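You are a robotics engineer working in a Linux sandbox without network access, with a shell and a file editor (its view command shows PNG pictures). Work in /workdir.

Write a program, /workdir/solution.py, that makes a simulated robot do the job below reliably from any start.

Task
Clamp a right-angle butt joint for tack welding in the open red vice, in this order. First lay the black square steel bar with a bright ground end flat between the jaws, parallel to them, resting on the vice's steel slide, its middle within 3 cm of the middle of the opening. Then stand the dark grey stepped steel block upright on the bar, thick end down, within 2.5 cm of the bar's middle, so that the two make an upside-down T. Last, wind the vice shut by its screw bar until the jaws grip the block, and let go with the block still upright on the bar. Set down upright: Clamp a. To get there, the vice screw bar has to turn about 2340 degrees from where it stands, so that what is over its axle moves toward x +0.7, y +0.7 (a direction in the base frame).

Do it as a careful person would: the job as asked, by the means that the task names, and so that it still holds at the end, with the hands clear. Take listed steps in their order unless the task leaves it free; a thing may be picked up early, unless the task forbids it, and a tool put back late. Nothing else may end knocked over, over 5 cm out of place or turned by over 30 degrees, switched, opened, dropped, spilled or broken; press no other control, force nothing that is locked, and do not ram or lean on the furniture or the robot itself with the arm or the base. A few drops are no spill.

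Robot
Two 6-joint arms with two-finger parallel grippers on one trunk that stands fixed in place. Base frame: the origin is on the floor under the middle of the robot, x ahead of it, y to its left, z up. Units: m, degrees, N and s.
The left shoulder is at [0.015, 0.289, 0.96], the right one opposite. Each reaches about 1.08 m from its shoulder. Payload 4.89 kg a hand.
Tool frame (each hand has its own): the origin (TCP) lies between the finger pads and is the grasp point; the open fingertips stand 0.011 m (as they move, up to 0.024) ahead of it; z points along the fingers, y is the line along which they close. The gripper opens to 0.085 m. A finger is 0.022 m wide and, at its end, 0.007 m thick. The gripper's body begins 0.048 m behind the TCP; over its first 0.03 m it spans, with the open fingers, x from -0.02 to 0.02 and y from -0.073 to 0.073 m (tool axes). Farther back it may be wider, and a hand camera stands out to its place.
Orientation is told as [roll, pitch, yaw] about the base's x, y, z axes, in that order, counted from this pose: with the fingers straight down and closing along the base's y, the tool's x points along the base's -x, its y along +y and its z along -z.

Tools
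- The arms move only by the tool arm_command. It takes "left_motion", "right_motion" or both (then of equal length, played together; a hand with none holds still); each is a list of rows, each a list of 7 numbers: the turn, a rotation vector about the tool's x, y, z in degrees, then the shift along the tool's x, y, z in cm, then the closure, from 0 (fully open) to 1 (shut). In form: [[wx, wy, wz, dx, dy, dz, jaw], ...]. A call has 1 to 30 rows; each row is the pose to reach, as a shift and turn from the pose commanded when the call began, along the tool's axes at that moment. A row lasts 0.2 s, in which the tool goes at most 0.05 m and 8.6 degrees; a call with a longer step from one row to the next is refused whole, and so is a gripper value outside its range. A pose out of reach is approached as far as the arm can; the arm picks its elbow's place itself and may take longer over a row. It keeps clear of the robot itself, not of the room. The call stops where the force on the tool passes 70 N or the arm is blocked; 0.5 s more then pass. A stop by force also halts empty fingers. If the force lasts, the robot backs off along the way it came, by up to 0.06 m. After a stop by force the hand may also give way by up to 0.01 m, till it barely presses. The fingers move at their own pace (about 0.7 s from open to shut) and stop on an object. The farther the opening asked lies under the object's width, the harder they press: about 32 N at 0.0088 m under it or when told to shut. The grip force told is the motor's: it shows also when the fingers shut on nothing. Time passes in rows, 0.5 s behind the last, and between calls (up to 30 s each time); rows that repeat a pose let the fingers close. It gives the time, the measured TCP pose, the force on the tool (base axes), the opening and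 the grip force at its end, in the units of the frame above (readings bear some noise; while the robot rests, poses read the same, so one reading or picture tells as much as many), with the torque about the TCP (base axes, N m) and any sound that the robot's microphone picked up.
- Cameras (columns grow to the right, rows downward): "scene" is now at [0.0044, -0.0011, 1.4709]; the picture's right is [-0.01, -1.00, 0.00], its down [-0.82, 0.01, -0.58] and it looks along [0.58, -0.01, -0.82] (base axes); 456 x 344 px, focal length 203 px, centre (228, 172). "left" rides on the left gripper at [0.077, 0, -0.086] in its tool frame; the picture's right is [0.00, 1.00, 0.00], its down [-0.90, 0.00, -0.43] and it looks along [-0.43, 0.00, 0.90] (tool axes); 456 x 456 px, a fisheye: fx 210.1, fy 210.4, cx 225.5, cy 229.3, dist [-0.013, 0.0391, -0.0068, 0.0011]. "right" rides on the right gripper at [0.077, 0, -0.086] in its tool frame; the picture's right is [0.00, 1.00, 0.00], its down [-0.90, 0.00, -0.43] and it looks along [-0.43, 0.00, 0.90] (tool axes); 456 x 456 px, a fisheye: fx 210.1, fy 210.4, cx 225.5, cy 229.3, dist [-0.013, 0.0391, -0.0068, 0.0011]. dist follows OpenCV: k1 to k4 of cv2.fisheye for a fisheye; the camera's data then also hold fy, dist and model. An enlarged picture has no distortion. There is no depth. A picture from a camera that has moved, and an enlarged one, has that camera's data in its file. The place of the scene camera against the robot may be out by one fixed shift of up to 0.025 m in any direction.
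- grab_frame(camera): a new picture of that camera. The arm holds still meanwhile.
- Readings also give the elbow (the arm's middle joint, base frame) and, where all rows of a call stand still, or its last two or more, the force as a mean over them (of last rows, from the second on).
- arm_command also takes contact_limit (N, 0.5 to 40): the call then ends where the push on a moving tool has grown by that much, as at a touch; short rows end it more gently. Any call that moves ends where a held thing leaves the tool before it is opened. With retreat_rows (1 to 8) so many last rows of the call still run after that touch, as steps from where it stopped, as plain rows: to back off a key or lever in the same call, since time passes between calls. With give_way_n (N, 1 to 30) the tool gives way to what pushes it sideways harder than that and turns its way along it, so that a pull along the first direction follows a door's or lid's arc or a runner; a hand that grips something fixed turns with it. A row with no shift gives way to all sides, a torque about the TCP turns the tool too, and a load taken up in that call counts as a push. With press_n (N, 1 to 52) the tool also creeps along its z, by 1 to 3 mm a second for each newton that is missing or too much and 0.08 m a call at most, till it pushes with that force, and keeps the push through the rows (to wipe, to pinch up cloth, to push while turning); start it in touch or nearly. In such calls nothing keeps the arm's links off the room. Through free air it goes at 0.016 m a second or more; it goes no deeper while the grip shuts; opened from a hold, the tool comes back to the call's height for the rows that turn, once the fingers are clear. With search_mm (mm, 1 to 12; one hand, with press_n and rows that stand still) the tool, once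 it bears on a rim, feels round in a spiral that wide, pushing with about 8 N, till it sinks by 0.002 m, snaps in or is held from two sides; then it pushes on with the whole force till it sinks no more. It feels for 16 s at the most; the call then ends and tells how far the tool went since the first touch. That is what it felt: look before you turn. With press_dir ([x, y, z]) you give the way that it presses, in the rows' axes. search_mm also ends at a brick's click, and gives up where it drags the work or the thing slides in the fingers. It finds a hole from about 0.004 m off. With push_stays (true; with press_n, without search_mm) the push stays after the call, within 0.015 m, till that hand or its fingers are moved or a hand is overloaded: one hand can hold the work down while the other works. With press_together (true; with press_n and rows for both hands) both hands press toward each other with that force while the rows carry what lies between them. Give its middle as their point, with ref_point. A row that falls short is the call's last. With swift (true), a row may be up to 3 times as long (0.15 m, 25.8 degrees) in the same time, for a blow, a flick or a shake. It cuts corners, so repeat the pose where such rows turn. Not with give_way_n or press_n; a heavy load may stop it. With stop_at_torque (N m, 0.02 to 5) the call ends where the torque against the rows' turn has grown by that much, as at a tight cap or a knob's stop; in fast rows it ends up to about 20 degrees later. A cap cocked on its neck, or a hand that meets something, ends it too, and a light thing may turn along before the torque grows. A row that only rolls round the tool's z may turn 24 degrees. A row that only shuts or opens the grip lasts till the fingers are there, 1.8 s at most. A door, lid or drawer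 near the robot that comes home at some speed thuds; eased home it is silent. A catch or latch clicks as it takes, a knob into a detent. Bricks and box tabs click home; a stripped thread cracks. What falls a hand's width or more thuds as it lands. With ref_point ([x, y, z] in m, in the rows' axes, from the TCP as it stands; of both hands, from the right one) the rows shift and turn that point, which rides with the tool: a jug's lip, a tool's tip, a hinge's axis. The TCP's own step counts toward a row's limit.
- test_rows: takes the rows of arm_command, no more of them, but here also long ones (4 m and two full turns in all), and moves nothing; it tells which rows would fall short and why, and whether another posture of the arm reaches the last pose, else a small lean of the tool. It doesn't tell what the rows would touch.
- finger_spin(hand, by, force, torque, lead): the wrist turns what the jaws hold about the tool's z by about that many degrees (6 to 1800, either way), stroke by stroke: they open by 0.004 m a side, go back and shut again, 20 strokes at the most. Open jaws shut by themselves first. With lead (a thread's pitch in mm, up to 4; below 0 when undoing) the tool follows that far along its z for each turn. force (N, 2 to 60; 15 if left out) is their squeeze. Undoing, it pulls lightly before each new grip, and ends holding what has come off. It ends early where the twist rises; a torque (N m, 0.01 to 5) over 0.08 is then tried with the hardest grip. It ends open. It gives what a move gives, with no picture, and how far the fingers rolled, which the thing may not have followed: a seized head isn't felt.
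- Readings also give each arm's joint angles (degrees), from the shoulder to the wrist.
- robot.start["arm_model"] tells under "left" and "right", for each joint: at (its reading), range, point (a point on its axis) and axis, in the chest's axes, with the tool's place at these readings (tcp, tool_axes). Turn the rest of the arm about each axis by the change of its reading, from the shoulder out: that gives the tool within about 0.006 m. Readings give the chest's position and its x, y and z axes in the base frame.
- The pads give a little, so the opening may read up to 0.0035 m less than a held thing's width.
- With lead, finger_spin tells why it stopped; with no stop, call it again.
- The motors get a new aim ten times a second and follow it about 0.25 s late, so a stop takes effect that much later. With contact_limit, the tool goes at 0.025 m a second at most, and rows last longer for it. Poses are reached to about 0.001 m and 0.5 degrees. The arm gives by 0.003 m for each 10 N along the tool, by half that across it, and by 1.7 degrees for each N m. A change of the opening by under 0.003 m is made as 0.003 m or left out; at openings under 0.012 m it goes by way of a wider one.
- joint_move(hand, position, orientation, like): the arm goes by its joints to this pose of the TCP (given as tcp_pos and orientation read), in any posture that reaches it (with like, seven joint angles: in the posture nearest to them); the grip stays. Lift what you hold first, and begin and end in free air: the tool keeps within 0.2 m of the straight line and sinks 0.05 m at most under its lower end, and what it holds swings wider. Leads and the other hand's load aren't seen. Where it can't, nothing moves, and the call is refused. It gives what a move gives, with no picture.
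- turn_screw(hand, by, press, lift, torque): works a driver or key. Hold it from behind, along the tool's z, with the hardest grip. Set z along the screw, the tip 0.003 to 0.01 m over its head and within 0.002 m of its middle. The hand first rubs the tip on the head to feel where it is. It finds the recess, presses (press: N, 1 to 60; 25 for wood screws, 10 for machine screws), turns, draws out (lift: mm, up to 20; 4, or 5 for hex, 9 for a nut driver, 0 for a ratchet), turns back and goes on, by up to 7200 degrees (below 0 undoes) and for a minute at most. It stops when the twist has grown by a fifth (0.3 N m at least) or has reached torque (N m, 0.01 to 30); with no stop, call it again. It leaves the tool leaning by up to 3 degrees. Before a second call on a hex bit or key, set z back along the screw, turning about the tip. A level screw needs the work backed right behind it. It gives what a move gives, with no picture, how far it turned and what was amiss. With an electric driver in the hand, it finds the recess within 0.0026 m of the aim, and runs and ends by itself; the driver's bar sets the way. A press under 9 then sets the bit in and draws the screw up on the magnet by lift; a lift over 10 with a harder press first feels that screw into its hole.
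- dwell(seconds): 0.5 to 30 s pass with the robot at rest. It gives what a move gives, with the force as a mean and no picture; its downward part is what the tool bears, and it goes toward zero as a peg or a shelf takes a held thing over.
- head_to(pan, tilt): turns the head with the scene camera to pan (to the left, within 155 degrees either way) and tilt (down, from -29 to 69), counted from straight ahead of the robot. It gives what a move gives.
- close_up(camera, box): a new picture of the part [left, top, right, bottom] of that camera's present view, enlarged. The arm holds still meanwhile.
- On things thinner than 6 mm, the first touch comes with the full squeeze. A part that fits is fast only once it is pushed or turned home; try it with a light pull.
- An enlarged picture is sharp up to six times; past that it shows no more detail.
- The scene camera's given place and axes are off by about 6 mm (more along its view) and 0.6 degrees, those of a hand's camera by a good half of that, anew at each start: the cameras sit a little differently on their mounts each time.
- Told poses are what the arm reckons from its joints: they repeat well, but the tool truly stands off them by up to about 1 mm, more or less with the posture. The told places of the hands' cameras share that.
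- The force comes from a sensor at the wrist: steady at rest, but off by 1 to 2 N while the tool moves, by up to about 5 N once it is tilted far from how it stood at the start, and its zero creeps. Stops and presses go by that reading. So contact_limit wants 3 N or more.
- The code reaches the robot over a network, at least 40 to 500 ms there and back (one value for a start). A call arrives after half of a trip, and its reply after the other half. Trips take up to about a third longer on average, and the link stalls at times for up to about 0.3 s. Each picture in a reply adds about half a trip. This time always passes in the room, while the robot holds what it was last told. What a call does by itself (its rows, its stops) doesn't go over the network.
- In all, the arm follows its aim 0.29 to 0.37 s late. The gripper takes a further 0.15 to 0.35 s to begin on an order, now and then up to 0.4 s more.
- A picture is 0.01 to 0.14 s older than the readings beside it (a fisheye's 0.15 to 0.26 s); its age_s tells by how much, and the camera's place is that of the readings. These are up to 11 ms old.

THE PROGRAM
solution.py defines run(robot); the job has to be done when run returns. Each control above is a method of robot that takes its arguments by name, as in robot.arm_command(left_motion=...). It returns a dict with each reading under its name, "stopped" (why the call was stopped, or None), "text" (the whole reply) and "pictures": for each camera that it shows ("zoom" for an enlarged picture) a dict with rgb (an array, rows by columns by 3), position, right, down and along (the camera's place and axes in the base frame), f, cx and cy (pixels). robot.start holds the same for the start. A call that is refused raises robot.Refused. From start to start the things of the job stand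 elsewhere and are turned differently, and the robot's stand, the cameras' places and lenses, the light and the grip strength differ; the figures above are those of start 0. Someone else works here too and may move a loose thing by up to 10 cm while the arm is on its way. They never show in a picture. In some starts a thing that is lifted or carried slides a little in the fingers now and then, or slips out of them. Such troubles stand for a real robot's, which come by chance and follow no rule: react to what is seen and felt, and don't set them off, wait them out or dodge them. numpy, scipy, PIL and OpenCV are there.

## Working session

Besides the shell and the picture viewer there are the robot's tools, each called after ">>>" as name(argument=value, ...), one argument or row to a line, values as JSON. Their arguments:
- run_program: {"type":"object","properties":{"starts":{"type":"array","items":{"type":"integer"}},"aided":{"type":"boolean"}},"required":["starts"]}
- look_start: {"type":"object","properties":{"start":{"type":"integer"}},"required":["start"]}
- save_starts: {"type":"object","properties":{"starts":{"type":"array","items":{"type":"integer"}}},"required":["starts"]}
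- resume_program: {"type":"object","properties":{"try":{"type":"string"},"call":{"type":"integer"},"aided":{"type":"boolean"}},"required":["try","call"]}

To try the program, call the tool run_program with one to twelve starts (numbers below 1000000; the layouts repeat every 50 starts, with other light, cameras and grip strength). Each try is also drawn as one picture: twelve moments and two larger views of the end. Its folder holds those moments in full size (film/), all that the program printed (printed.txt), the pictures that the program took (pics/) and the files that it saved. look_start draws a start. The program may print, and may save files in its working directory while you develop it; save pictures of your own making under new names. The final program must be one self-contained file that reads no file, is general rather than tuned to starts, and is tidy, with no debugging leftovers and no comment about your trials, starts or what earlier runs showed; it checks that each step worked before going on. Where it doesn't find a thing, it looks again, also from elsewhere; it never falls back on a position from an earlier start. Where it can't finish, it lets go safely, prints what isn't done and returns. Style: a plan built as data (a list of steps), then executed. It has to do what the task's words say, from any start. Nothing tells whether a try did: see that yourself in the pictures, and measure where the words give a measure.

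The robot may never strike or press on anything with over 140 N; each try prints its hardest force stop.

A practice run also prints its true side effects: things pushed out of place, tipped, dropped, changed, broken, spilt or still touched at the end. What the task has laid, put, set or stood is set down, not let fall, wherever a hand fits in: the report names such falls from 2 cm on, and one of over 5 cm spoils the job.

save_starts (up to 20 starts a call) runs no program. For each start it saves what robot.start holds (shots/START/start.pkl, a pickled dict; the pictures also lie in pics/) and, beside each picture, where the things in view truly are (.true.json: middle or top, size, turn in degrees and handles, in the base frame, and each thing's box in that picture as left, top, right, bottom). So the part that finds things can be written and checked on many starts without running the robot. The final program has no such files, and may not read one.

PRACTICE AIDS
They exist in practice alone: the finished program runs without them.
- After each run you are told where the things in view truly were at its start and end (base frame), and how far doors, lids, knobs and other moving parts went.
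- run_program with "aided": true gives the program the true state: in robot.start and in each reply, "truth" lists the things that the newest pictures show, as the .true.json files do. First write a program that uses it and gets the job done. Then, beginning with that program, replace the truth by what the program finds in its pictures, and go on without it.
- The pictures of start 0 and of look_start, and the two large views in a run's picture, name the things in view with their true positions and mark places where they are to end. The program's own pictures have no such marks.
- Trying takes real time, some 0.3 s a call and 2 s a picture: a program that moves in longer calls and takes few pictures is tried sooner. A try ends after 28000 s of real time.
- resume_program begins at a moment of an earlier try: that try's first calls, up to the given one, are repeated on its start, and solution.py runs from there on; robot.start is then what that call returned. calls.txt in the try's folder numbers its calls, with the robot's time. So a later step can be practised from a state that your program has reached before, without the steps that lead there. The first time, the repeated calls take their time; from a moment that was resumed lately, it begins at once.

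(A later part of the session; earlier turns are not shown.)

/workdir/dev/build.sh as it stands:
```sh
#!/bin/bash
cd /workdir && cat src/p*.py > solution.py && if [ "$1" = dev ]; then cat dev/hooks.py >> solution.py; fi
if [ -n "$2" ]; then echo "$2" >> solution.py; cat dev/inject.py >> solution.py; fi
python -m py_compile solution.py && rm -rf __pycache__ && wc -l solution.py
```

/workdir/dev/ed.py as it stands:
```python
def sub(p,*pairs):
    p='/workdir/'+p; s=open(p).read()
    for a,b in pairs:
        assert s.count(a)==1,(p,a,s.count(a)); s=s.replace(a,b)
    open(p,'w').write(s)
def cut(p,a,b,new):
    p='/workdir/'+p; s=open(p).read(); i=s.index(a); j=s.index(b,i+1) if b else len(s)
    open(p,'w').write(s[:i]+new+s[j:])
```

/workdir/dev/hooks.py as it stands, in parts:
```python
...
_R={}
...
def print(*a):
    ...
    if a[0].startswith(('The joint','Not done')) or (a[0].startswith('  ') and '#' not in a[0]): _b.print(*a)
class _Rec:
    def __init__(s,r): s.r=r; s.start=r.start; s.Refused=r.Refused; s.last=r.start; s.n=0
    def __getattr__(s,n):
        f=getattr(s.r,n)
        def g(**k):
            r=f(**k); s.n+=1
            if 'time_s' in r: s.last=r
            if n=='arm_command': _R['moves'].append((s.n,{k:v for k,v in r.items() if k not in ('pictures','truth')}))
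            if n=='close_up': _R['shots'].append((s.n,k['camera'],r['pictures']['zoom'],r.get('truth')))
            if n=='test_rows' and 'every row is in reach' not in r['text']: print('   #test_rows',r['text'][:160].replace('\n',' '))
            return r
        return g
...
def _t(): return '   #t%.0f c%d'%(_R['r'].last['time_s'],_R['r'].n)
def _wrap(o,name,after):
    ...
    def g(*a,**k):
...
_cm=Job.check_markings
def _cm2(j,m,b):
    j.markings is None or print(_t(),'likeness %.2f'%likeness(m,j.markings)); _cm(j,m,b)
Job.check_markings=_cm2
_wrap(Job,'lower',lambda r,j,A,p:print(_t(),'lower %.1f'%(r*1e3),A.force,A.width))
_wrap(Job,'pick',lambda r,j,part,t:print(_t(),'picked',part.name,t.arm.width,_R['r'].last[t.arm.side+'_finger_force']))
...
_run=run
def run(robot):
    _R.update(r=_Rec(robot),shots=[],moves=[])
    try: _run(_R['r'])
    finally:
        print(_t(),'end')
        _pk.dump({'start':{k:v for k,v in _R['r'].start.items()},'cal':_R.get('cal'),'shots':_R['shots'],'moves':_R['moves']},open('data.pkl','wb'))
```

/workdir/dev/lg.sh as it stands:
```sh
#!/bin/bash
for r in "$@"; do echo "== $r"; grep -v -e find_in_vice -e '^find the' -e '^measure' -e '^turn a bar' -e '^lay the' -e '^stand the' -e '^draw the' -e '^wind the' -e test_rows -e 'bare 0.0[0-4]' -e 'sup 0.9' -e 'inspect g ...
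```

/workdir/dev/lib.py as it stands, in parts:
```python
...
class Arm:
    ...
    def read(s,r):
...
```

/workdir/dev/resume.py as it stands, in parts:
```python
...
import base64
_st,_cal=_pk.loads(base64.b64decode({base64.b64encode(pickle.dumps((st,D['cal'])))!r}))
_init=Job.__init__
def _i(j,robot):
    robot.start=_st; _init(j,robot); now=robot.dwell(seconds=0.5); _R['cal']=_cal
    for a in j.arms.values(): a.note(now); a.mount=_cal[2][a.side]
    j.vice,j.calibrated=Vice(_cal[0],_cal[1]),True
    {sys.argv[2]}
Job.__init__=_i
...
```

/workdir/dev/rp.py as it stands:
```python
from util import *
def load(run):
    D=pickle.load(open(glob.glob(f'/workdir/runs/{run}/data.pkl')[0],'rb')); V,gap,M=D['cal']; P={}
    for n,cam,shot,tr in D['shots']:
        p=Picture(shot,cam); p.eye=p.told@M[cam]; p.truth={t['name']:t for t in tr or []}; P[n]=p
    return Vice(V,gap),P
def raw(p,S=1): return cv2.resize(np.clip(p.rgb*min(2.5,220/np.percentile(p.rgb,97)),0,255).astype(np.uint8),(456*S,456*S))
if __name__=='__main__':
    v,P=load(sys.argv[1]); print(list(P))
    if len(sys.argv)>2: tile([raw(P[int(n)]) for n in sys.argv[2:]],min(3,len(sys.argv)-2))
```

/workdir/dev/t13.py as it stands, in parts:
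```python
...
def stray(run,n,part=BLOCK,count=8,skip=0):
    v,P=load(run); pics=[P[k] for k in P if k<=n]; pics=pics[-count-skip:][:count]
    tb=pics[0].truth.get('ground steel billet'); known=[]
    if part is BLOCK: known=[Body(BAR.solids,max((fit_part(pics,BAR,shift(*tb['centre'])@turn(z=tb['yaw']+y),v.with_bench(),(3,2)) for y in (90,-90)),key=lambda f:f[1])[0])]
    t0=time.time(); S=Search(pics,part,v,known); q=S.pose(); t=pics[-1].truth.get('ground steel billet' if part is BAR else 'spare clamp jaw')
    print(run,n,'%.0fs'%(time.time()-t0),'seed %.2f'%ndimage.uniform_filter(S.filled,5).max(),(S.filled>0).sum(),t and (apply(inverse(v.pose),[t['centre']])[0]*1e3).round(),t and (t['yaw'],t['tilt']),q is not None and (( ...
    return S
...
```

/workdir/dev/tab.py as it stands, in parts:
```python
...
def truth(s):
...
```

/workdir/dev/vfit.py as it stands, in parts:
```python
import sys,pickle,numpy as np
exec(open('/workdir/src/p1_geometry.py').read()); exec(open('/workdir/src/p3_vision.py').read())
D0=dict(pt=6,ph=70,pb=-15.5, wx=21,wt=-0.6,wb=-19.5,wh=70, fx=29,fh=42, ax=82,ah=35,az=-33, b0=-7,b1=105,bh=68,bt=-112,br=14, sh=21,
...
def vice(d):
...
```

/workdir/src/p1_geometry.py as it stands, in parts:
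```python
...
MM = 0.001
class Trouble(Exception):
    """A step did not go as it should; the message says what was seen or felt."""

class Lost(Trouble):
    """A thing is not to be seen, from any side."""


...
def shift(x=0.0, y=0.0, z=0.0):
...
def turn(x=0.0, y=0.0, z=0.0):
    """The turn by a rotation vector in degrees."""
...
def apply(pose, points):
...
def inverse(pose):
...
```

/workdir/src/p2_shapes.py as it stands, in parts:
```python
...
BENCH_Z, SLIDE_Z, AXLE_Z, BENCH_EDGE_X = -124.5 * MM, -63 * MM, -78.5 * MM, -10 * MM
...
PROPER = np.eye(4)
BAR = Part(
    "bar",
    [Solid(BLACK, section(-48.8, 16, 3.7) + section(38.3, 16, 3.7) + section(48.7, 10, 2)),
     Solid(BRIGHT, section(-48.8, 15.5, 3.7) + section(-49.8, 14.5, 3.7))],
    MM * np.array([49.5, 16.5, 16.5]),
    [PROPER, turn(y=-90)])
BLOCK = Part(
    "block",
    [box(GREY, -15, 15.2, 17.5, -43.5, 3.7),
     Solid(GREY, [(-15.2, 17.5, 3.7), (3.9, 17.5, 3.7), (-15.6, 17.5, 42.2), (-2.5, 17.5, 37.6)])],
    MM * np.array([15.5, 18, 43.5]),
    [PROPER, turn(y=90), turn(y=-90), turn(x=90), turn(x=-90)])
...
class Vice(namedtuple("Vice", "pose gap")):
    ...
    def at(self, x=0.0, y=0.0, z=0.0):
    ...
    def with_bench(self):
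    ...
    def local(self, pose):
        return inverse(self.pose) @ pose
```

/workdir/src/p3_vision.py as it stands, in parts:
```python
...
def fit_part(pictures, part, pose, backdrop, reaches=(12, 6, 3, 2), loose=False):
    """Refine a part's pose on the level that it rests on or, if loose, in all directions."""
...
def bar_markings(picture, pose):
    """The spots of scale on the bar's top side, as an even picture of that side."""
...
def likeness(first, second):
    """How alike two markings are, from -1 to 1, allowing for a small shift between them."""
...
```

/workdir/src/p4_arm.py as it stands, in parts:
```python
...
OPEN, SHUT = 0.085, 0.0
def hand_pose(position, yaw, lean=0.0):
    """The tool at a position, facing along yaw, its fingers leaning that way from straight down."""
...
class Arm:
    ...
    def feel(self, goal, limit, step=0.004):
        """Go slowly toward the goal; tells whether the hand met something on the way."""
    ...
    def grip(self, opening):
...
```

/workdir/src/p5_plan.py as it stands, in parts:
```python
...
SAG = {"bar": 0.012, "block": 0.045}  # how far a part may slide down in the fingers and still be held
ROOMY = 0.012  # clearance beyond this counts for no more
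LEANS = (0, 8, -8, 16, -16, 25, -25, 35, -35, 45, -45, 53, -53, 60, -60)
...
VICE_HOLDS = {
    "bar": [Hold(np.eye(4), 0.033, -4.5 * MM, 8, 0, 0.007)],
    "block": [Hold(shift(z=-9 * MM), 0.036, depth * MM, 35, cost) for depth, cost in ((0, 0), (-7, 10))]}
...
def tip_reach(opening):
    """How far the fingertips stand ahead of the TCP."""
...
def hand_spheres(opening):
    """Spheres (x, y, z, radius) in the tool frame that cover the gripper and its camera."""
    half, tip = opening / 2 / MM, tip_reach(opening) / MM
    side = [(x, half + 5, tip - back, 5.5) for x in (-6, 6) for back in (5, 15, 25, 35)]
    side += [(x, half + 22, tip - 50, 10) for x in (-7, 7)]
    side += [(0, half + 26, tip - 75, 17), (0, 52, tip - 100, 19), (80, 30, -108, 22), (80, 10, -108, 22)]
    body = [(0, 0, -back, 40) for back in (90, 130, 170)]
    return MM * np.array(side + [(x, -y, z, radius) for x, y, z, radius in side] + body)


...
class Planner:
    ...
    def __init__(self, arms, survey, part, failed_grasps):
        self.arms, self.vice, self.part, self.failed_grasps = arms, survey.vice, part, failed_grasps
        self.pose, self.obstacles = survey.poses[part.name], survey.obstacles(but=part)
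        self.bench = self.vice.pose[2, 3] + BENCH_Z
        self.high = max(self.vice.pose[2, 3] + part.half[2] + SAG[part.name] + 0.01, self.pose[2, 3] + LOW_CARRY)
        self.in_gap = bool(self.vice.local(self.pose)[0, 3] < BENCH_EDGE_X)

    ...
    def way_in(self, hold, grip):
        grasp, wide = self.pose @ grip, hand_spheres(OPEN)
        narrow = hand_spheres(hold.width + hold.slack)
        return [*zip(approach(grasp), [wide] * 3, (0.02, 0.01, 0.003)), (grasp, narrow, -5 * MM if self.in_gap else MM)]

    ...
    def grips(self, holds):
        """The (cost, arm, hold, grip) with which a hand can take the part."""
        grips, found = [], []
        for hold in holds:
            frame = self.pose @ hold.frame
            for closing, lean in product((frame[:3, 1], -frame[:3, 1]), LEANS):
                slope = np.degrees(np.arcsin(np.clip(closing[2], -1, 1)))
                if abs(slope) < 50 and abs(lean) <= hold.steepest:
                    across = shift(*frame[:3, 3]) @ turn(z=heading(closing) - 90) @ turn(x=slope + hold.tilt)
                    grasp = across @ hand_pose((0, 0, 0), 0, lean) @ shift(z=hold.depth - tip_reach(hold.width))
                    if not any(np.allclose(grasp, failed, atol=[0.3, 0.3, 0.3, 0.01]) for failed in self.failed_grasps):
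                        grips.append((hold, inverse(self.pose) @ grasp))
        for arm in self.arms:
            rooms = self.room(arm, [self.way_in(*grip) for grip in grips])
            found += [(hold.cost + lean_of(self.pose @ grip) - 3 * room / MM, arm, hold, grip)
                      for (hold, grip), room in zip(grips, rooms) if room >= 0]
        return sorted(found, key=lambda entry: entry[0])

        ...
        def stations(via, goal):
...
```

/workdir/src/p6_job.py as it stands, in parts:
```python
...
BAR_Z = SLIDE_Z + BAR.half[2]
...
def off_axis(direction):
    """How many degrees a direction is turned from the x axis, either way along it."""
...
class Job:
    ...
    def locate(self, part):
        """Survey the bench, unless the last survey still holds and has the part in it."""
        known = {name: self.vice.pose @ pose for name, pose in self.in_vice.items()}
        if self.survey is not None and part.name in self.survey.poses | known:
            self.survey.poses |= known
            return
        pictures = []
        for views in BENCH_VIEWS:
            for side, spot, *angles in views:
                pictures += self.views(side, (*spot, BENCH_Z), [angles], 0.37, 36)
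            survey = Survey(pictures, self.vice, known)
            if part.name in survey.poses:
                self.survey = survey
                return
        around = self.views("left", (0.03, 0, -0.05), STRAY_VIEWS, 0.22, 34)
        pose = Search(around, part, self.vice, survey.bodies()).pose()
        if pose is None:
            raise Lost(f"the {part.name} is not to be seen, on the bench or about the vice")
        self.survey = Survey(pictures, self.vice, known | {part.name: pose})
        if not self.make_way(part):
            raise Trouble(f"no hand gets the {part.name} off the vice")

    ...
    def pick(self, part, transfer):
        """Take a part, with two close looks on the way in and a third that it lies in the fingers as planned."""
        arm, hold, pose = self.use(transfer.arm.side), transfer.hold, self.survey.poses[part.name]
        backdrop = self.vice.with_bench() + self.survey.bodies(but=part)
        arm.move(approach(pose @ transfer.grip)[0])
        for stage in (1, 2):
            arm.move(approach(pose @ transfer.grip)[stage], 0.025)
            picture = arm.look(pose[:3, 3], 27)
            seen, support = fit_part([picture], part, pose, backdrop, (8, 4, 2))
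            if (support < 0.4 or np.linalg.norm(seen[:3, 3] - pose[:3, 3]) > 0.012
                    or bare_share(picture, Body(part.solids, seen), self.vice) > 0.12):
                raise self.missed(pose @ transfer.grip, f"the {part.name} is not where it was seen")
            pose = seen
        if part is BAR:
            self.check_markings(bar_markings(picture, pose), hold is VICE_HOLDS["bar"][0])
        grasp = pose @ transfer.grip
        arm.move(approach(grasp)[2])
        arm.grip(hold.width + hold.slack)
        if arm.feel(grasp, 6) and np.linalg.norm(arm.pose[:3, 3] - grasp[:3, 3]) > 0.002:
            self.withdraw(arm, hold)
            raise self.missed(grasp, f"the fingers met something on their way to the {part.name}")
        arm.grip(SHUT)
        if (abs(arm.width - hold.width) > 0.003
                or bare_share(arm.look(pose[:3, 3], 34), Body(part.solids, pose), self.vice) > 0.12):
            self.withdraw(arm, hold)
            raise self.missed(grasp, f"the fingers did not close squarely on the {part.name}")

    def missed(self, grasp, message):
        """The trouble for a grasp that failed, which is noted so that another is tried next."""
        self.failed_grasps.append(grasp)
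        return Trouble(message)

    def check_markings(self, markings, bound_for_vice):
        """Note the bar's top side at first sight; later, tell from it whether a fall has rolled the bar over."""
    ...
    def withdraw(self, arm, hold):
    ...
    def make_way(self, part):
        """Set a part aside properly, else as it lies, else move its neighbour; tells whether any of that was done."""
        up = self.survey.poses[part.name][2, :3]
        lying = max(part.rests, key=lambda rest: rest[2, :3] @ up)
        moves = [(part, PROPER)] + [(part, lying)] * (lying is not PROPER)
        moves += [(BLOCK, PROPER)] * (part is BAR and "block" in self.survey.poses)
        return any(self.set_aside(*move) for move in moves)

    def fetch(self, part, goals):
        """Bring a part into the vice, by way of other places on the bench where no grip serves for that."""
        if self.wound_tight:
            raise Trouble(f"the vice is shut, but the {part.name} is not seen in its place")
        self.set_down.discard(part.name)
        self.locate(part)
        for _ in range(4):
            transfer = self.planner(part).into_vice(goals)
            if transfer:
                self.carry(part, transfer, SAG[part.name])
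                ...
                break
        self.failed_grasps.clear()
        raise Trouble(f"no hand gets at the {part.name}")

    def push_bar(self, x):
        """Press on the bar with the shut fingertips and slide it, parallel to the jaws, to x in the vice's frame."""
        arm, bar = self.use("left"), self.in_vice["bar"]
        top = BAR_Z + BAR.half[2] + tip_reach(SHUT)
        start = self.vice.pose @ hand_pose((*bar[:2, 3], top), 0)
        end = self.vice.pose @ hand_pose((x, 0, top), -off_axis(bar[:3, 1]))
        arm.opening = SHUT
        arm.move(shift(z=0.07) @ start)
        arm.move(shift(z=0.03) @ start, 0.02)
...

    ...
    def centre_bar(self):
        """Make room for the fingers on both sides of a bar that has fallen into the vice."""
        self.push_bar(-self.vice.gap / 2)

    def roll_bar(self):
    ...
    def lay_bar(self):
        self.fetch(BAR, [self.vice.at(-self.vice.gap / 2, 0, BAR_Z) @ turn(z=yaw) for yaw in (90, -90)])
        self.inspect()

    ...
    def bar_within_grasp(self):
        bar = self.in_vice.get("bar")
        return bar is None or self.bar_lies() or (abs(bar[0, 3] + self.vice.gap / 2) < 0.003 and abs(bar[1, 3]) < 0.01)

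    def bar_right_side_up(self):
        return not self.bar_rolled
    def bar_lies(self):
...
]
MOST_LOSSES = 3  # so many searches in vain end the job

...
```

```bash
cd /workdir; dev/lg.sh 022_start13 | sed -n '8,34p'; dev/lg.sh 022_start9 | sed -n '3,50p'; cd dev; python - <<'EOF'
from rp import *
for run in ('022_start13','022_start9'):
    D=pickle.load(open(f'/workdir/runs/{run}/data.pkl','rb')); V=D['cal'][0]; k=0
    for n,r in D['moves']:
        if r['stopped'] and 'as much' in r['stopped']:
            s='left' if 'left hand' in r['stopped'] else 'right'
            print(run,n,s,(apply(inverse(V),[r[s+'_tcp_pos']])[0]*1e3).round(1),r[s+'_orientation'],r[s+'_force'],r[s+'_gripper_width'],r['stopped'][8:18]); k+=1
            if k>11: break
EOF
```

```text
t190 c116 plan bar right h-90 lean0 hold(0,33,-5,t0) via(90,150) hi146 goal(-36,-0) c-11
t216 c129 picked bar 0.0328 38.2
  injected drop of the bar at (-36.4,0.1,-9.2 h90 t0) landed [-36.   1. -48.] yaw -45.0 tilt 0 c140
t263 c153 inspect gap 71.5 {'bar': '(-34.3,1.6,-46.9 h90 t1)'}
t298 c173 survey 4 {'bar': '(-34.3,1.6,-46.9 h90 t1)', 'block': '(18.9,421.7,-81.0 h18 t0)'}
t308 c175 plan bar left h-90 lean0 hold(0,33,-5,t0) via(-36,-0) hi30 goal(-36,-0) c-9
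t325 c182 bare 0.097
t325 c182 likeness 0.93
  the fingers met something on their way to the bar
t360 c202 inspect gap 71.5 {'bar': '(-34.4,1.5,-46.7 h90 t1)'}
t397 c222 survey 4 {'bar': '(-34.4,1.5,-46.7 h90 t1)', 'block': '(19.0,421.5,-81.0 h18 t0)'}
t408 c224 plan bar left h90 lean0 hold(0,33,-5,t0) via(-36,-0) hi30 goal(-36,-0) c-9
t422 c231 likeness 0.77
  the fingers met something on their way to the bar
t456 c251 inspect gap 71.5 {'bar': '(-34.5,1.5,-46.6 h90 t1)'}
t490 c271 survey 4 {'bar': '(-34.5,1.5,-46.6 h90 t1)', 'block': '(19.1,421.6,-81.0 h18 t0)'}
t501 c273 plan block left h18 lean0 hold(0,36,3,t0) via(90,210) hi30 goal(90,210) c-25
t532 c286 picked block 0.0364 38.3
t541 c289 lower 0.1 [-0.3  0.  -4.9] 0.0364
t553 c296 plan block right h18 lean0 hold(0,36,3,t0) via(150,210) hi30 goal(150,210) c-33
t591 c309 picked block 0.036 38.9
t599 c312 lower 0.5 [-0.6  0.4 -4.5] 0.036
t612 c319 plan block right h18 lean0 hold(0,36,3,t0) via(90,210) hi30 goal(90,210) c-33
t646 c332 picked block 0.036 38.8
t653 c335 lower 0.3 [-0.9 -0.2 -4.7] 0.036
t666 c342 plan block right h18 lean0 hold(0,36,3,t0) via(150,210) hi30 goal(150,210) c-33
t702 c355 picked block 0.036 38.7
t82 c68 survey 4 {'block': '(23.3,289.7,-81.0 h159 t0)', 'bar': '(87.4,134.4,-108.0 h91 t0)'}
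t92 c70 plan bar left h91 lean0 hold(0,33,-5,t0) via(90,150) hi147 goal(-36,0) c-16
t119 c83 picked bar 0.0327 37.6
  injected drop of the bar at (-9.1,-0.1,38.1 h90 t0) landed [-27.  -8. -48.] yaw -99.0 tilt 90 c94
t156 c107 inspect gap 71.3 {'bar': '(-30.9,-15.0,-46.5 h-108 t0)'}
free a bar that has fallen into the vice
t166 c111 lower -1.5 [ 0.  -0.4  0.6] 0.0
t186 c125 inspect gap 71.3 {'bar': '(-30.0,1.2,-46.3 h77 t1)'}
free a bar that has fallen into the vice
t196 c129 lower -1.6 [-0.2 -0.4  1.5] 0.0
t215 c143 inspect gap 71.3 {'bar': '(-32.8,0.5,-46.2 h82 t1)'}
t247 c163 survey 4 {'bar': '(-32.8,0.5,-46.2 h82 t1)', 'block': '(23.5,289.8,-81.0 h158 t0)'}
t259 c165 plan bar left h-98 lean0 hold(0,33,-5,t0) via(-36,0) hi30 goal(-36,0) c-10
t274 c172 likeness 0.20
  the bar lies with another side up than before
t296 c187 inspect gap 71.3 {'bar': '(-32.7,0.6,-46.5 h82 t1)'}
t325 c207 survey 4 {'bar': '(-32.7,0.6,-46.5 h82 t1)', 'block': '(23.2,289.8,-81.0 h159 t0)'}
t336 c209 plan bar right h82 lean0 hold(0,33,-5,t0) via(50,0) hi85 goal(210,30) c19
t356 c213 pick bar d [-0.3 -3.1  0. ] sup 0.73
t359 c216 pick bar d [-0.2  0.1  0. ] sup 0.75
t359 c216 likeness 0.26
  the fingers met something on their way to the bar
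t386 c236 inspect gap 71.3 {'bar': '(-33.0,0.4,-46.1 h82 t1)'}
t417 c256 survey 4 {'bar': '(-33.0,0.4,-46.1 h82 t1)', 'block': '(23.8,289.8,-81.0 h158 t0)'}
t427 c258 plan bar left h-98 lean0 hold(0,33,-5,t0) via(-36,0) hi30 goal(-36,0) c-11
t439 c265 likeness 0.20
  the bar lies with another side up than before
t460 c280 inspect gap 71.3 {'bar': '(-32.8,0.5,-46.3 h82 t1)'}
t491 c300 survey 4 {'bar': '(-32.8,0.5,-46.3 h82 t1)', 'block': '(23.4,289.8,-81.0 h159 t0)'}
t502 c302 plan bar left h-98 lean0 hold(0,33,-5,t0) via(50,0) hi85 goal(210,120) c32
t528 c309 likeness 0.20
  the fingers met something on their way to the bar
t557 c329 inspect gap 71.3 {'bar': '(-32.9,0.5,-46.4 h82 t1)'}
t587 c349 survey 4 {'bar': '(-32.9,0.5,-46.4 h82 t1)', 'block': '(23.4,289.6,-81.0 h159 t0)'}
t597 c351 plan block left h-21 lean0 hold(0,36,3,t0) via(90,300) hi30 goal(90,300) c-33
t629 c364 picked block 0.036 37.4
t636 c367 lower -0.2 [-0.7  0.  -4.6] 0.036
t648 c374 plan block left h-21 lean0 hold(0,36,3,t0) via(90,240) hi30 goal(90,240) c-33
t681 c387 picked block 0.036 37.5
t688 c390 lower 1.1 [-0.3 -0.1 -5. ] 0.036
t699 c397 plan block left h-21 lean0 hold(0,36,3,t0) via(90,300) hi30 goal(90,300) c-33
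t733 c410 picked block 0.036 37.8
t740 c413 lower 1.1 [-0.5 -0.1 -4.5] 0.036
t751 c420 plan block left h-21 lean0 hold(0,36,3,t0) via(90,240) hi30 goal(90,240) c-33
t783 c433 picked block 0.036 37.1
t789 c436 lower 0.7 [ 0.2 -0.1 -4.8] 0.036
  no hand gets at the bar
t814 c454 inspect gap 71.3 {'bar': '(-33.0,0.6,-46.5 h82 t1)'}
022_start13 185 left [-35.    2.5 -16. ] [0.0, 0.2, -135.3] [-1.1, 0.7, 1.1] 0.0405 in row 13 
022_start13 234 left [-34.6   0.9 -16.3] [-0.5, 0.0, 45.0] [-0.6, 0.4, 0.4] 0.0399 in row 13 
022_start13 289 left [ 89.7 209.8 -69.7] [0.3, 0.2, -26.8] [-0.3, 0.0, -4.9] 0.0364 in row 11 
022_start13 312 right [149.9 210.5 -69.3] [0.0, 0.1, -27.2] [-0.6, 0.4, -4.5] 0.036 in row 11 
022_start13 335 right [ 90.2 210.3 -69.5] [0.0, 0.0, -27.2] [-0.9, -0.2, -4.7] 0.036 in row 11 
022_start13 358 right [150.2 210.5 -70. ] [0.0, 0.1, -27.0] [-0.2, 0.1, -4.4] 0.036 in row 11 
022_start13 408 left [-34.8   1.3 -16.1] [-0.4, 0.0, 44.8] [-2.1, 0.9, 0.6] 0.0399 in row 13 
022_start13 515 right [ 90.2 210.6 -69.5] [-0.1, 0.2, -28.0] [0.2, 0.2, -5.0] 0.036 in row 11 
022_start13 538 right [149.8 210.3 -69.4] [0.1, -0.2, -28.1] [0.9, 0.9, -4.5] 0.036 in row 12 
022_start13 561 right [ 89.7 210.  -69.8] [0.0, 0.0, -28.2] [-0.5, 0.1, -4.7] 0.036 in row 12 
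022_start13 584 right [150.1 210.3 -69.7] [0.0, 0.2, -28.2] [-0.5, -0.3, -5.0] 0.036 in row 12 
022_start13 634 left [-34.7   1.9 -14.4] [-0.1, -0.1, -135.1] [-1.2, 1.0, -0.5] 0.0399 in row 13 
022_start9 111 left [-31.1 -15.   -7.3] [-0.1, 0.0, -45.3] [0.0, -0.4, 0.6] 0.0 in row 13 
022_start9 129 left [-30.2   1.5  -7.4] [-0.1, 0.1, -44.8] [-0.2, -0.4, 1.5] 0.0 in row 12 
022_start9 219 right [-31.   -1.7  19.6] [0.0, -0.1, 37.1] [0.3, 0.0, 0.9] 0.0492 in row 5 (
022_start9 312 left [-33.8  -0.6  14. ] [0.2, 0.0, -143.4] [-1.0, 0.6, 1.2] 0.0489 in row 8 (
022_start9 367 left [ 89.9 300.2 -70. ] [0.1, 0.0, -65.9] [-0.7, 0.0, -4.6] 0.036 in row 11 
022_start9 390 left [ 89.2 240.4 -68.7] [-0.2, -0.2, -65.9] [-0.3, -0.1, -5.0] 0.036 in row 11 
022_start9 413 left [ 90.2 300.2 -68.7] [0.2, -0.2, -66.1] [-0.5, -0.1, -4.5] 0.036 in row 10 
022_start9 436 left [ 90.  239.8 -69.1] [0.1, 0.1, -66.2] [0.2, -0.1, -4.8] 0.036 in row 11 
022_start9 530 right [-31.1  -2.4  19.2] [-0.2, -0.1, 37.1] [0.5, -0.8, 1.3] 0.0492 in row 6 (
022_start9 623 left [-35.3  -8.6  14.3] [0.2, 7.8, -143.3] [-1.0, 0.1, 0.4] 0.0492 in row 7 (
022_start9 672 left [-30.6  18.1  22. ] [0.0, -16.0, -143.6] [0.0, -1.0, 0.6] 0.0492 in row 4 (
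022_start9 727 left [ 90. 180. -70.] [-0.1, -0.2, 115.0] [0.1, -0.5, -5.5] 0.036 in row 11 
```

```bash
cd /workdir; for f in runs/0{11,12,13,14,15,19,20,22}_*/log.txt; do awk -v f=$(basename $(dirname $f)) '/plan .* (left|right)/{p=$4" "$8" "$11} /picked/{t=substr($1,3)} /STOP at/{s=$0; u=substr($1,3)} /left the tool/{split(s,a," "); print f, p, "dt",u-t, a[5],a[6],a[7], $4}' $f; done; grep -h ' lower' runs/0{11,12,13,19,20}_*/log.txt | awk '{print int($4+0.5)}' | sort -n | uniq -c | tr '\n' ';'; cat runs/0{11,12,13,19,20}_*/log.txt | grep -c picked
```

```text
012_start15 bar hold(0,33,-5,t0) goal(-36,-0) dt 5 (90.1,149.8,37.5 h90 t180) 6
012_start20 bar hold(0,33,-5,t0) goal(-36,0) dt 4 (90.1,150.2,46.9 h90 t180) 5
012_start20 bar hold(0,33,-5,t0) goal(-36,0) dt 3 (89.8,149.0,6.3 h90 t180) 3
012_start20 bar hold(0,33,-5,t0) goal(-36,0) dt 7 (-30.8,5.7,89.1 h90 t180) 10
013_start15 bar hold(0,33,-5,t0) goal(-36,0) dt 5 (59.6,38.5,67.0 h90 t180) 10
013_start2 bar hold(0,33,-9,t0) goal(-36,0) dt 1 (236.0,252.6,-46.5 h90 t172) 3
013_start20 bar hold(0,33,-5,t0) goal(-36,0) dt 4 (89.8,151.1,67.8 h-90 t180) 5
013_start38 bar hold(0,33,-5,t0) goal(-36,0) dt 3 (196.1,-0.2,67.0 h-90 t180) 6
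013_start38 bar hold(0,33,3,t-14) goal(210,0) dt 2 (216.1,-0.6,-58.1 h90 t166) 6
014_start39 bar hold(0,33,-5,t0) goal(270,0) dt 1 (219.1,-7.4,-43.5 h-123 t178) 4
014_start39 bar hold(0,33,-5,t0) goal(270,30) dt 1 (222.3,15.3,-45.2 h151 t175) 4
019_start8 bar hold(0,33,-5,t0) goal(-36,-0) dt 7 (14.6,0.0,67.0 h-90 t179) 14
019_start8 bar hold(0,33,-5,t0) goal(210,30) dt 2 (189.4,-17.6,-44.3 h-95 t175) 5
019_start8 bar hold(0,33,-5,t0) goal(210,30) dt 5 (205.1,1.5,-54.6 h-167 t134) 21
019_start8 bar hold(0,33,-5,t0) goal(240,30) dt 2 (197.4,67.3,-45.5 h14 t174) 5
020_start72 bar hold(0,33,-5,t0) goal(-36,0) dt 5 (100.1,161.3,-49.2 h-106 t180) 14
022_start37 bar hold(0,33,-5,t0) goal(-36,0) dt 2 (209.4,29.8,-49.3 h-90 t180) 4
022_start37 bar hold(0,33,-5,t0) goal(-36,0) dt 1 (90.3,160.9,-49.3 h-90 t180) 5
      4 -1;     50 0;     37 1;      8 2;      4 3;      5 4;      4 5;      1 6;      1 7;      1 9;      1 11;      2 31;      2 32;      3 33;      1 34;      1 37;      1 40;      1 41;      1 53;103awk: fatal: cannot open file `runs/011_*/log.txt' for reading: No such file or directory
grep: runs/011_*/log.txt: No such file or directory
cat: 'runs/011_*/log.txt': No such file or directory
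```

```bash
cd /workdir/dev && python - <<'EOF'
from ed import *
sub('src/p1_geometry.py',('''class Lost(Trouble):
    """A thing is not to be seen, from any side."""''','''class Impasse(Trouble):
    """A thing is not to be seen from any side, or no hand gets at it."""'''))
sub('src/p2_shapes.py',('''        return inverse(self.pose) @ pose
''','''        return inverse(self.pose) @ pose

    def in_gap(self, pose):
        return bool(self.local(pose)[0, 3] < BENCH_EDGE_X)
'''))
sub('src/p5_plan.py',
('self.in_gap = bool(self.vice.local(self.pose)[0, 3] < BENCH_EDGE_X)','self.in_gap = self.vice.in_gap(self.pose)'),
('''ROOMY = 0.012''','''NARROW_SLACK = 0.007  # how much wider than a part the fingers open between the jaws
ROOMY = 0.012'''),
('-4.5 * MM, 8, 0, 0.007)]','-4.5 * MM, 8, 0, NARROW_SLACK)]'),
('''        for hold in holds:
            frame = self.pose @ hold.frame
''','''        for hold in holds:
            hold, frame = hold._replace(slack=NARROW_SLACK) if self.in_gap else hold, self.pose @ hold.frame
'''))
s=open('/workdir/src/p6_job.py').read().replace('Lost','Impasse').replace('MOST_LOSSES','MOST_IMPASSES').replace('losses','impasses'); open('/workdir/src/p6_job.py','w').write(s)
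sub('src/p6_job.py',
('MOST_IMPASSES = 3  # so many searches in vain end the job','MOST_IMPASSES = 3'),
('raise Trouble(f"no hand gets at the {part.name}")','raise Impasse(f"no hand gets at the {part.name}")'),
('''            raise Trouble(f"no hand gets the {part.name} off the vice")''','''            self.failed_grasps.clear()
            raise Impasse(f"no hand gets the {part.name} off the vice")'''),
('raise Trouble(f"the vice is shut, but','raise Impasse(f"the vice is shut, but'),
('hold is VICE_HOLDS["bar"][0])','self.vice.in_gap(transfer.stations[-1]))'),
('''        arm.grip(hold.width + hold.slack)
        if arm.feel(grasp, 6) and np.linalg.norm(arm.pose[:3, 3] - grasp[:3, 3]) > 0.002:
            self.withdraw(arm, hold)
''','''        if not self.reach_in(arm, hold, grasp):
            self.withdraw(arm, hold)
'''),
('''    def missed(self''','''    def reach_in(self, arm, hold, grasp):
        """Feel the way to a grasp. Where the knuckles touch just short of it, the fingers narrow and go on."""
        for slack, short in ((hold.slack, 0.008), (0.003, 0.004)):
            arm.grip(hold.width + slack)
            if not arm.feel(grasp, 6, short / 2):
                return True
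            if np.linalg.norm(arm.pose[:3, 3] - grasp[:3, 3]) > short:
                return False
        return True

    def missed(self'''),
('''        up = self.survey.poses[part.name][2, :3]
        lying = max(part.rests, key=lambda rest: rest[2, :3] @ up)
        moves = [(part, PROPER)] + [(part, lying)] * (lying is not PROPER)
        moves += [(BLOCK, PROPER)] * (part is BAR and "block" in self.survey.poses)
''','''        poses = self.survey.poses
        lying = max(part.rests, key=lambda rest: rest[2, :3] @ poses[part.name][2, :3])
        moves = [(part, PROPER)] + [(part, lying)] * (lying is not PROPER)
        if part is BAR and "block" in poses and np.linalg.norm((poses["block"] - poses["bar"])[:3, 3]) < 0.18:
            moves.append((BLOCK, PROPER))
'''))
sub('dev/hooks.py',
("            r=f(**k); s.n+=1\n","            if s.n>_R.get('cap',1300): raise _Cap()\n            r=f(**k); s.n+=1\n"),
("class _Rec:","class _Cap(Exception): pass\nclass _Rec:"),
("    try: _run(_R['r'])\n","    try: _run(_R['r'])\n    except _Cap: print('Not done: dev cap')\n"),
("    j.markings is None or print(_t(),'likeness %.2f'%likeness(m,j.markings)); _cm(j,m,b)","    j.markings is None or print(_t(),'likeness %.2f'%likeness(m,j.markings)); _R.setdefault('marks',m); _cm(j,m,b)"),
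("'moves':_R['moves']}","'moves':_R['moves'],'marks':_R.get('marks')}"),
("_wrap(Job,'lower',","_wrap(Job,'reach_in',lambda r,j,A,h,g:A.opening<h.width+0.004 and print(_t(),'narrowed, short %.1f'%(np.linalg.norm(A.pose[:3,3]-g[:3,3])*1e3)))\n_wrap(Job,'lower',"))
sub('dev/resume.py',("pickle.dumps((st,D['cal']))","pickle.dumps((st,D['cal'],D.get('marks')))"),("_st,_cal=","_st,_cal,_marks="),("    j.vice,j.calibrated=","    j.markings=_R['marks']=_marks; _R['cap']=600\n    j.vice,j.calibrated="))
from rp import *
for run,n,m in (('022_start9',77,68),('022_start13',123,None)):
    v,P=load(run); D=pickle.load(open(f'/workdir/runs/{run}/data.pkl','rb')); t=P[n].truth['ground steel billet']
    pose=max((fit_part([P[n]],BAR,shift(*t['centre'])@turn(z=t['yaw']+a),v.with_bench(),(8,4,2)) for a in (90,-90)),key=lambda f:f[1]); print(pose[1])
    D['marks']=bar_markings(P[n],pose[0]); D['shots']=D['shots'][:70]; pickle.dump(D,open(f'/workdir/runs/{run}/data.pkl','wb'))
EOF
python resume.py 022_start9 "j.inspect()"
```

```text
0.9295561645774723
0.9347237356248016
1455 solution.py
```

>>> resume_program(
  try="022_start9",
  call=94,
)

```text
start 9: the program ran to its end; ended at 1165 s after 601 calls; force stops 0; side effects: billet tipped; billet was dropped, not set down; picture: runs/023_start9/film.png
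truly, at the start (base frame, m): ground steel billet middle [0.716, -0.059, 0.736], turned -45.0 degrees; vice jaw middle [0.509, -0.042, 0.79], slid to 0.07 (shut 0.0, open 0.08); spare clamp jaw middle [0.781, 0.096, 0.763], turned 112.0 degrees; vice screw bar middle [0.456, 0.011, 0.766], turned to 4200.0 degrees (shut 0.0, open 200.0); current dial middle [0.811, -0.372, 0.83], turned to 0.0 degrees (shut 0.0, open 180.0); welder power switch middle [0.881, -0.301, 0.83], turned to 0.0 degrees (shut 0.0, open 90.0)
truly, at the end (base frame, m): ground steel billet middle [0.535, -0.068, 0.798], turned -135.0 degrees; vice jaw middle [0.509, -0.042, 0.79], slid to 0.07 (shut 0.0, open 0.08); spare clamp jaw middle [0.781, 0.096, 0.763], turned 112.0 degrees; vice screw bar middle [0.456, 0.011, 0.766], turned to 4200.0 degrees (shut 0.0, open 200.0)
truly, parts that move: vice jaw slides from 0 (shut) to 80 (open) mm: 70 at the start, 70 to 70 on the way, 70 at the end; vice screw bar turns from 0 (shut) to 200 (open) degrees: 4200 at the start, 4200 to 4200 on the way, 4200 at the end; current dial turns from 0 (shut) to 180 (open) degrees: 0 at the start, 0 to 0 on the way, 0 at the end; welder power switch turns from 0 (shut) to 90 (open) degrees: 0 at the start, 0 to 0 on the way, 0 at the end; welding tool arm slides from 0 (shut) to 68 (open) mm: -0 at the start, -0 to -0 on the way, -0 at the end; welding arm outer link turns from 0 (shut) to -200 (open) degrees: 0 at the start, 0 to 0 on the way, 0 at the end; torch trigger slides from 0 (shut) to 6 (open) mm: -0 at the start, -0 to -0 on the way, -0 at the end
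  the bar lies with another side up than before
  the fingers met something on their way to the bar
  the bar lies with another side up than before
  the fingers met something on their way to the bar
  no hand gets at the bar
  the bar lies with another side up than before
  the fingers met something on their way to the bar
  the bar lies with another side up than before
  the fingers met something on their way to the bar
  no hand gets at the bar
  the bar lies with another side up than before
  the fingers met something on their way to the bar
Not done: dev cap
```

```bash
cd /workdir; dev/lg.sh 023_start9 | sed -n '1,36p'; cd dev; cat > mv.py <<'EOF'
from rp import *
run=sys.argv[1]; D=pickle.load(open(f'/workdir/runs/{run}/data.pkl','rb')); V=D['cal'][0]; k=0
for n,r in D['moves']:
    if r['stopped']:
        s='left' if 'left hand' in r['stopped'] else 'right'
        print(n,s,(apply(inverse(V),[r[s+'_tcp_pos']])[0]*1e3).round(1),r[s+'_orientation'],r[s+'_force'],r[s+'_wrist_torque'],r[s+'_gripper_width'],r['stopped'][8:18]); k+=1
        if k>11: break
EOF
python mv.py 023_start9
```

```text
== 023_start9
t152 c13 inspect gap 71.3 {'bar': '(-31.6,-16.2,-46.1 h-108 t0)'}
free a bar that has fallen into the vice
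t163 c17 lower -1.5 [-0.6 -0.5  0.9] 0.0
t183 c31 inspect gap 71.3 {'bar': '(-29.9,1.8,-46.5 h75 t1)'}
free a bar that has fallen into the vice
t193 c35 lower -1.7 [-0.7  0.1  0.4] 0.0
t213 c49 inspect gap 71.3 {'bar': '(-33.3,0.7,-46.3 h80 t1)'}
t242 c69 survey 4 {'bar': '(-33.3,0.7,-46.3 h80 t1)', 'block': '(23.3,289.9,-81.0 h159 t0)'}
t251 c71 plan bar left h-100 lean0 hold(0,33,-5,t0) via(-36,0) hi30 goal(-36,0) c-10
t264 c78 likeness 0.20
  the bar lies with another side up than before
t286 c93 inspect gap 71.3 {'bar': '(-33.3,0.9,-46.4 h80 t1)'}
t316 c113 survey 4 {'bar': '(-33.3,0.9,-46.4 h80 t1)', 'block': '(23.7,289.7,-81.0 h158 t0)'}
t325 c115 plan bar right h80 lean0 hold(0,33,-5,t0) via(50,0) hi85 goal(210,30) c12
t342 c119 pick bar d [-0.1 -2.7  0. ] sup 0.75
t345 c122 pick bar d [-0.4 -0.4  0. ] sup 0.75
t345 c122 likeness 0.26
  the fingers met something on their way to the bar
t374 c142 inspect gap 71.3 {'bar': '(-33.4,1.0,-46.5 h80 t1)'}
t404 c162 survey 4 {'bar': '(-33.4,1.0,-46.5 h80 t1)', 'block': '(23.6,289.8,-81.0 h159 t0)'}
t414 c164 plan bar left h-100 lean0 hold(0,33,-5,t0) via(-36,0) hi30 goal(-36,0) c-10
t426 c171 likeness 0.19
  the bar lies with another side up than before
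t448 c186 inspect gap 71.3 {'bar': '(-33.4,0.9,-46.1 h80 t1)'}
t477 c206 survey 4 {'bar': '(-33.4,0.9,-46.1 h80 t1)', 'block': '(24.2,289.6,-81.0 h158 t0)'}
t486 c208 plan bar left h-100 lean0 hold(0,33,-5,t0) via(50,0) hi85 goal(210,120) c28
t509 c215 likeness 0.19
  the fingers met something on their way to the bar
t538 c235 inspect gap 71.3 {'bar': '(-33.3,1.0,-46.7 h80 t1)'}
t568 c255 survey 4 {'bar': '(-33.3,1.0,-46.7 h80 t1)', 'block': '(23.6,289.8,-81.0 h159 t0)'}
  no hand gets at the bar
t596 c268 inspect gap 71.3 {'bar': '(-33.5,0.8,-46.1 h80 t1)'}
t624 c288 survey 4 {'bar': '(-33.5,0.8,-46.1 h80 t1)', 'block': '(23.7,289.6,-81.0 h158 t0)'}
t634 c290 plan bar left h-100 lean0 hold(0,33,-5,t0) via(-36,0) hi30 goal(-36,0) c-10
t648 c297 likeness 0.19
17 left [-31.5 -16.2  -7.3] [0.3, 0.3, -45.0] [-0.6, -0.5, 0.9] [0.03, -0.07, 0.01] 0.0 in row 12 
35 left [-29.9   1.9  -7.5] [0.1, -0.1, -44.9] [-0.7, 0.1, 0.4] [-0.03, -0.12, 0.02] 0.0 in row 13 
125 right [-32.8  -1.8  11.8] [0.1, 0.0, 35.2] [-2.0, 1.4, -1.0] [0.04, 0.0, -0.03] 0.0393 in row 8 (
218 left [-34.5  -0.6  11.3] [0.2, -0.2, -144.8] [-0.4, 0.2, -0.2] [-0.01, 0.03, -0.02] 0.0405 in row 8 (
344 left [-33.4   1.6  14.2] [0.1, 0.0, 35.2] [-0.6, 0.2, 0.1] [-0.05, -0.07, 0.0] 0.0399 in row 7 (
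437 left [-34.3  -0.4  11.6] [0.0, -0.1, -144.6] [-0.7, 0.5, -0.4] [-0.01, -0.02, 0.0] 0.0405 in row 8 (
563 right [-32.1  -1.6  12.8] [-0.1, 0.1, 35.3] [-0.3, 1.1, 0.0] [0.08, 0.26, -0.03] 0.0399 in row 7 (
```

```bash
cd /workdir/dev && python - <<'EOF'
from ed import *
sub('src/p5_plan.py',
('''NARROW_SLACK = 0.007  # how much wider than a part the fingers open between the jaws
''',''),
('-4.5 * MM, 8, 0, NARROW_SLACK)]','-4.5 * MM, 8, 0, 0.007)]'),
('''            hold, frame = hold._replace(slack=NARROW_SLACK) if self.in_gap else hold, self.pose @ hold.frame
''','''            frame = self.pose @ hold.frame
'''),
('''    side = [(x, half + 5, tip - back, 5.5) for x in (-6, 6) for back in (5, 15, 25, 35)]
    side += [(x, half + 22, tip - 50, 10) for x in (-7, 7)]
''','''    finger = ((4, 5, 5), (7, 17, 7), (7, 26, 7), (7, 35, 7), (23, 53, 9))
    side = [(x, half + out, tip - back, radius) for x in (-6, 6) for out, back, radius in finger]
'''),
('-5 * MM if self.in_gap else MM)]','-1.5 * MM if self.in_gap else MM)]'))
sub('src/p6_job.py',
('''        if self.survey is not None and part.name in self.survey.poses | known:
''','''        if part is BAR and "bar" in known:
            known["bar"] = min(self.bar_places(), key=lambda place: np.linalg.norm(place - known["bar"]))
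        if self.survey is not None and part.name in self.survey.poses | known:
'''),
('''        """Survey the bench, unless the last survey still holds and has the part in it."""
''','''        """Survey the bench, unless the last survey still holds and has the part in it.

        A bar between the jaws counts as centred, as the fingers fit in only there; they centre it in closing.
        """
'''),
('''            pose = seen
        if part is BAR:
            self.check_markings(bar_markings(picture, pose),''','''            pose = pose if part is BAR and "bar" in self.in_vice else seen
        if part is BAR:
            self.check_markings(bar_markings(picture, seen),'''),
('''        self.fetch(BAR, [self.vice.at(-self.vice.gap / 2, 0, BAR_Z) @ turn(z=yaw) for yaw in (90, -90)])
''','''        self.fetch(BAR, self.bar_places())
'''),
('''    def push_bar(self, x):
        """Press on the bar with the shut fingertips and slide it,''','''    def bar_places(self):
        return [self.vice.at(-self.vice.gap / 2, 0, BAR_Z) @ turn(z=yaw) for yaw in (90, -90)]

    def push_bar(self, x):
        """Press on the bar with both fingertips and slide it,'''),
('''        top = BAR_Z + BAR.half[2] + tip_reach(SHUT)
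        start = self.vice.pose @ hand_pose((*bar[:2, 3], top), 0)
        end = self.vice.pose @ hand_pose((x, 0, top), -off_axis(bar[:3, 1]))
        arm.opening = SHUT
''','''        arm.opening = 0.026
        top = BAR_Z + BAR.half[2] + tip_reach(arm.opening)
        start = self.vice.pose @ hand_pose((*bar[:2, 3], top), off_axis(bar[:3, 1]))
        end = self.vice.pose @ hand_pose((x, 0, top), 0)
'''),
('''        self.push_bar(-self.vice.gap / 2)
''','''        middle = -self.vice.gap / 2
        self.push_bar(middle + 1.5 * MM * np.sign(middle - self.in_vice["bar"][0, 3]))
'''),
('''        return bar is None or self.bar_lies() or (abs(bar[0, 3] + self.vice.gap / 2) < 0.003 and abs(bar[1, 3]) < 0.01)
''','''        return bar is None or self.bar_lies() or (
            abs(bar[0, 3] + self.vice.gap / 2) + 0.011 * abs(bar[0, 0]) < 0.003 and abs(bar[1, 3]) < 0.006)
'''))
sub('dev/resume.py',("_R['cap']=600","_R['cap']=330"))
EOF
python resume.py 022_start9 "j.inspect()"
```

```text
1464 solution.py
```

>>> resume_program(
  try="022_start9",
  call=94,
)

```text
start 9: the program ran to its end; ended at 713 s after 331 calls; force stops 0; side effects: none; picture: runs/024_start9/film.png
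truly, at the start (base frame, m): ground steel billet middle [0.716, -0.059, 0.736], turned -45.0 degrees; vice jaw middle [0.509, -0.042, 0.79], slid to 0.07 (shut 0.0, open 0.08); spare clamp jaw middle [0.781, 0.096, 0.763], turned 112.0 degrees; vice screw bar middle [0.456, 0.011, 0.766], turned to 4200.0 degrees (shut 0.0, open 200.0); current dial middle [0.811, -0.372, 0.83], turned to 0.0 degrees (shut 0.0, open 180.0); welder power switch middle [0.881, -0.301, 0.83], turned to 0.0 degrees (shut 0.0, open 90.0)
truly, at the end (base frame, m): ground steel billet middle [0.522, -0.055, 0.798], turned 135.0 degrees; vice jaw middle [0.509, -0.042, 0.79], slid to 0.07 (shut 0.0, open 0.08); spare clamp jaw middle [0.522, -0.055, 0.858], turned 135.0 degrees; vice screw bar middle [0.456, 0.011, 0.766], turned to 4200.0 degrees (shut 0.0, open 200.0)
truly, parts that move: vice jaw slides from 0 (shut) to 80 (open) mm: 70 at the start, 70 to 70 on the way, 70 at the end; vice screw bar turns from 0 (shut) to 200 (open) degrees: 4200 at the start, 4200 to 4200 on the way, 4200 at the end; current dial turns from 0 (shut) to 180 (open) degrees: 0 at the start, 0 to 0 on the way, 0 at the end; welder power switch turns from 0 (shut) to 90 (open) degrees: 0 at the start, 0 to 0 on the way, 0 at the end; welding tool arm slides from 0 (shut) to 68 (open) mm: -0 at the start, -0 to -0 on the way, -0 at the end; welding arm outer link turns from 0 (shut) to -200 (open) degrees: 0 at the start, 0 to 0 on the way, 0 at the end; torch trigger slides from 0 (shut) to 6 (open) mm: -0 at the start, -0 to -0 on the way, -0 at the end
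  the bar lies with another side up than before
  the bar lies with another side up than before
Not done: dev cap
```

```bash
cd /workdir; dev/lg.sh 024_start9 | sed -n '1,60p'; cd dev; python mv.py 024_start9
```

```text
== 024_start9
t153 c13 inspect gap 71.3 {'bar': '(-31.7,-16.2,-46.0 h-108 t0)'}
free a bar that has fallen into the vice
t163 c17 lower -1.3 [-0.4  0.   0.4] 0.0264
t183 c31 inspect gap 71.3 {'bar': '(-30.1,-1.6,-46.5 h79 t1)'}
free a bar that has fallen into the vice
t194 c35 lower -1.3 [-0.1  0.1  1.1] 0.0264
t213 c49 inspect gap 71.3 {'bar': '(-34.0,0.2,-46.2 h87 t1)'}
t242 c69 survey 4 {'bar': '(-35.7,0.0,-46.5 h90 t0)', 'block': '(23.5,289.7,-81.0 h158 t0)'}
t251 c71 plan bar right h-90 lean0 hold(0,33,-5,t0) via(-36,0) hi30 goal(-36,0) c-10
t263 c78 likeness 0.19
  the bar lies with another side up than before
t287 c93 inspect gap 71.3 {'bar': '(-34.1,0.2,-46.4 h87 t1)'}
t315 c113 survey 4 {'bar': '(-35.7,0.0,-46.5 h90 t0)', 'block': '(23.9,289.6,-81.0 h158 t0)'}
t323 c115 plan bar right h-90 lean0 hold(0,33,-5,t0) via(50,0) hi85 goal(210,30) c34
t342 c122 likeness 0.18
t350 c128 picked bar 0.0327 37.6
t370 c134 lower 5.0 [ 0.7  0.1 -6.8] 0.0327
t399 c154 survey 4 {'bar': '(220.2,40.1,-108.0 h-46 t0)', 'block': '(23.4,289.8,-81.0 h159 t0)'}
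t407 c156 plan bar right h-46 lean0 hold(0,33,-5,t0) via(210,30) hi147 goal(-36,0) c-8
t421 c163 likeness 0.22
  the bar lies with another side up than before
t474 c198 survey 4 {'bar': '(220.3,40.1,-108.0 h-46 t0)', 'block': '(23.6,289.7,-81.0 h159 t0)'}
t482 c200 plan bar right h134 lean0 hold(0,33,-5,t0) via(270,30) hi36 goal(270,30) c-34
t497 c207 likeness 0.24
t506 c213 picked bar 0.0327 37.5
t515 c216 lower -3.7 [ 1.5  0.  -7.3] 0.0327
t543 c236 survey 4 {'bar': '(261.7,23.5,-108.0 h-46 t0)', 'block': '(23.6,289.8,-81.0 h158 t0)'}
t552 c238 plan bar right h-46 lean0 hold(0,33,-5,t0) via(210,30) hi147 goal(-36,0) c-6
t565 c245 likeness 0.93
t574 c251 picked bar 0.0327 37.8
t586 c256 lower 1.0 [ 0.8  0.4 -5.6] 0.0327
t612 c274 inspect gap 71.3 {'bar': '(-37.2,0.3,-46.2 h-90 t0)'}
t622 c278 lower -1.4 [0.  0.  1.2] 0.0264
t642 c292 inspect gap 71.3 {'bar': '(-52.4,0.5,-46.4 h-90 t1)'}
t649 c296 plan block left h-22 lean0 hold(0,36,0,t0) via(90,150) hi180 goal(-50,1) c-8
t674 c309 picked block 0.036 37.5
t688 c314 lower 0.8 [-0.7 -0.3 -5. ] 0.036
t706 c329 inspect gap 71.3 {'bar': '(-52.2,0.4,-46.3 h-90 t0)', 'block': '(-51.8,0.2,14.3 h-179 t0)'}
Not done: dev cap
t713 c331 end
17 left [-31.3 -16.   -7.5] [0.0, 0.3, -63.4] [-0.4, 0.0, 0.4] [-0.08, -0.09, -0.01] 0.0264 in row 12 
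35 left [-30.3  -1.4  -7.5] [-0.2, 0.1, -55.9] [-0.1, 0.1, 1.1] [0.0, -0.05, 0.01] 0.0264 in row 13 
134 right [194.2  13.1 -81.5] [-56.8, -0.1, 89.9] [0.7, 0.1, -6.8] [0.0, 0.31, -0.03] 0.0327 in row 5 (
216 right [252.5  13.5 -89.9] [-57.4, 0.1, 88.8] [1.5, 0.0, -7.3] [0.0, 0.12, -0.08] 0.0327 in row 15 
256 right [-35.7   0.8 -17.6] [0.1, -0.1, -134.9] [0.8, 0.4, -5.6] [-0.07, 0.07, 0.0] 0.0327 in row 10 
278 left [-37.1   0.2  -7.6] [0.0, -0.1, -44.7] [0.0, 0.0, 1.2] [0.0, 0.03, 0.02] 0.0264 in row 12 
314 left [-50.8   0.8  28.5] [0.1, 0.2, -45.2] [-0.7, -0.3, -5.0] [-0.02, -0.07, 0.01] 0.036 in row 10 
```

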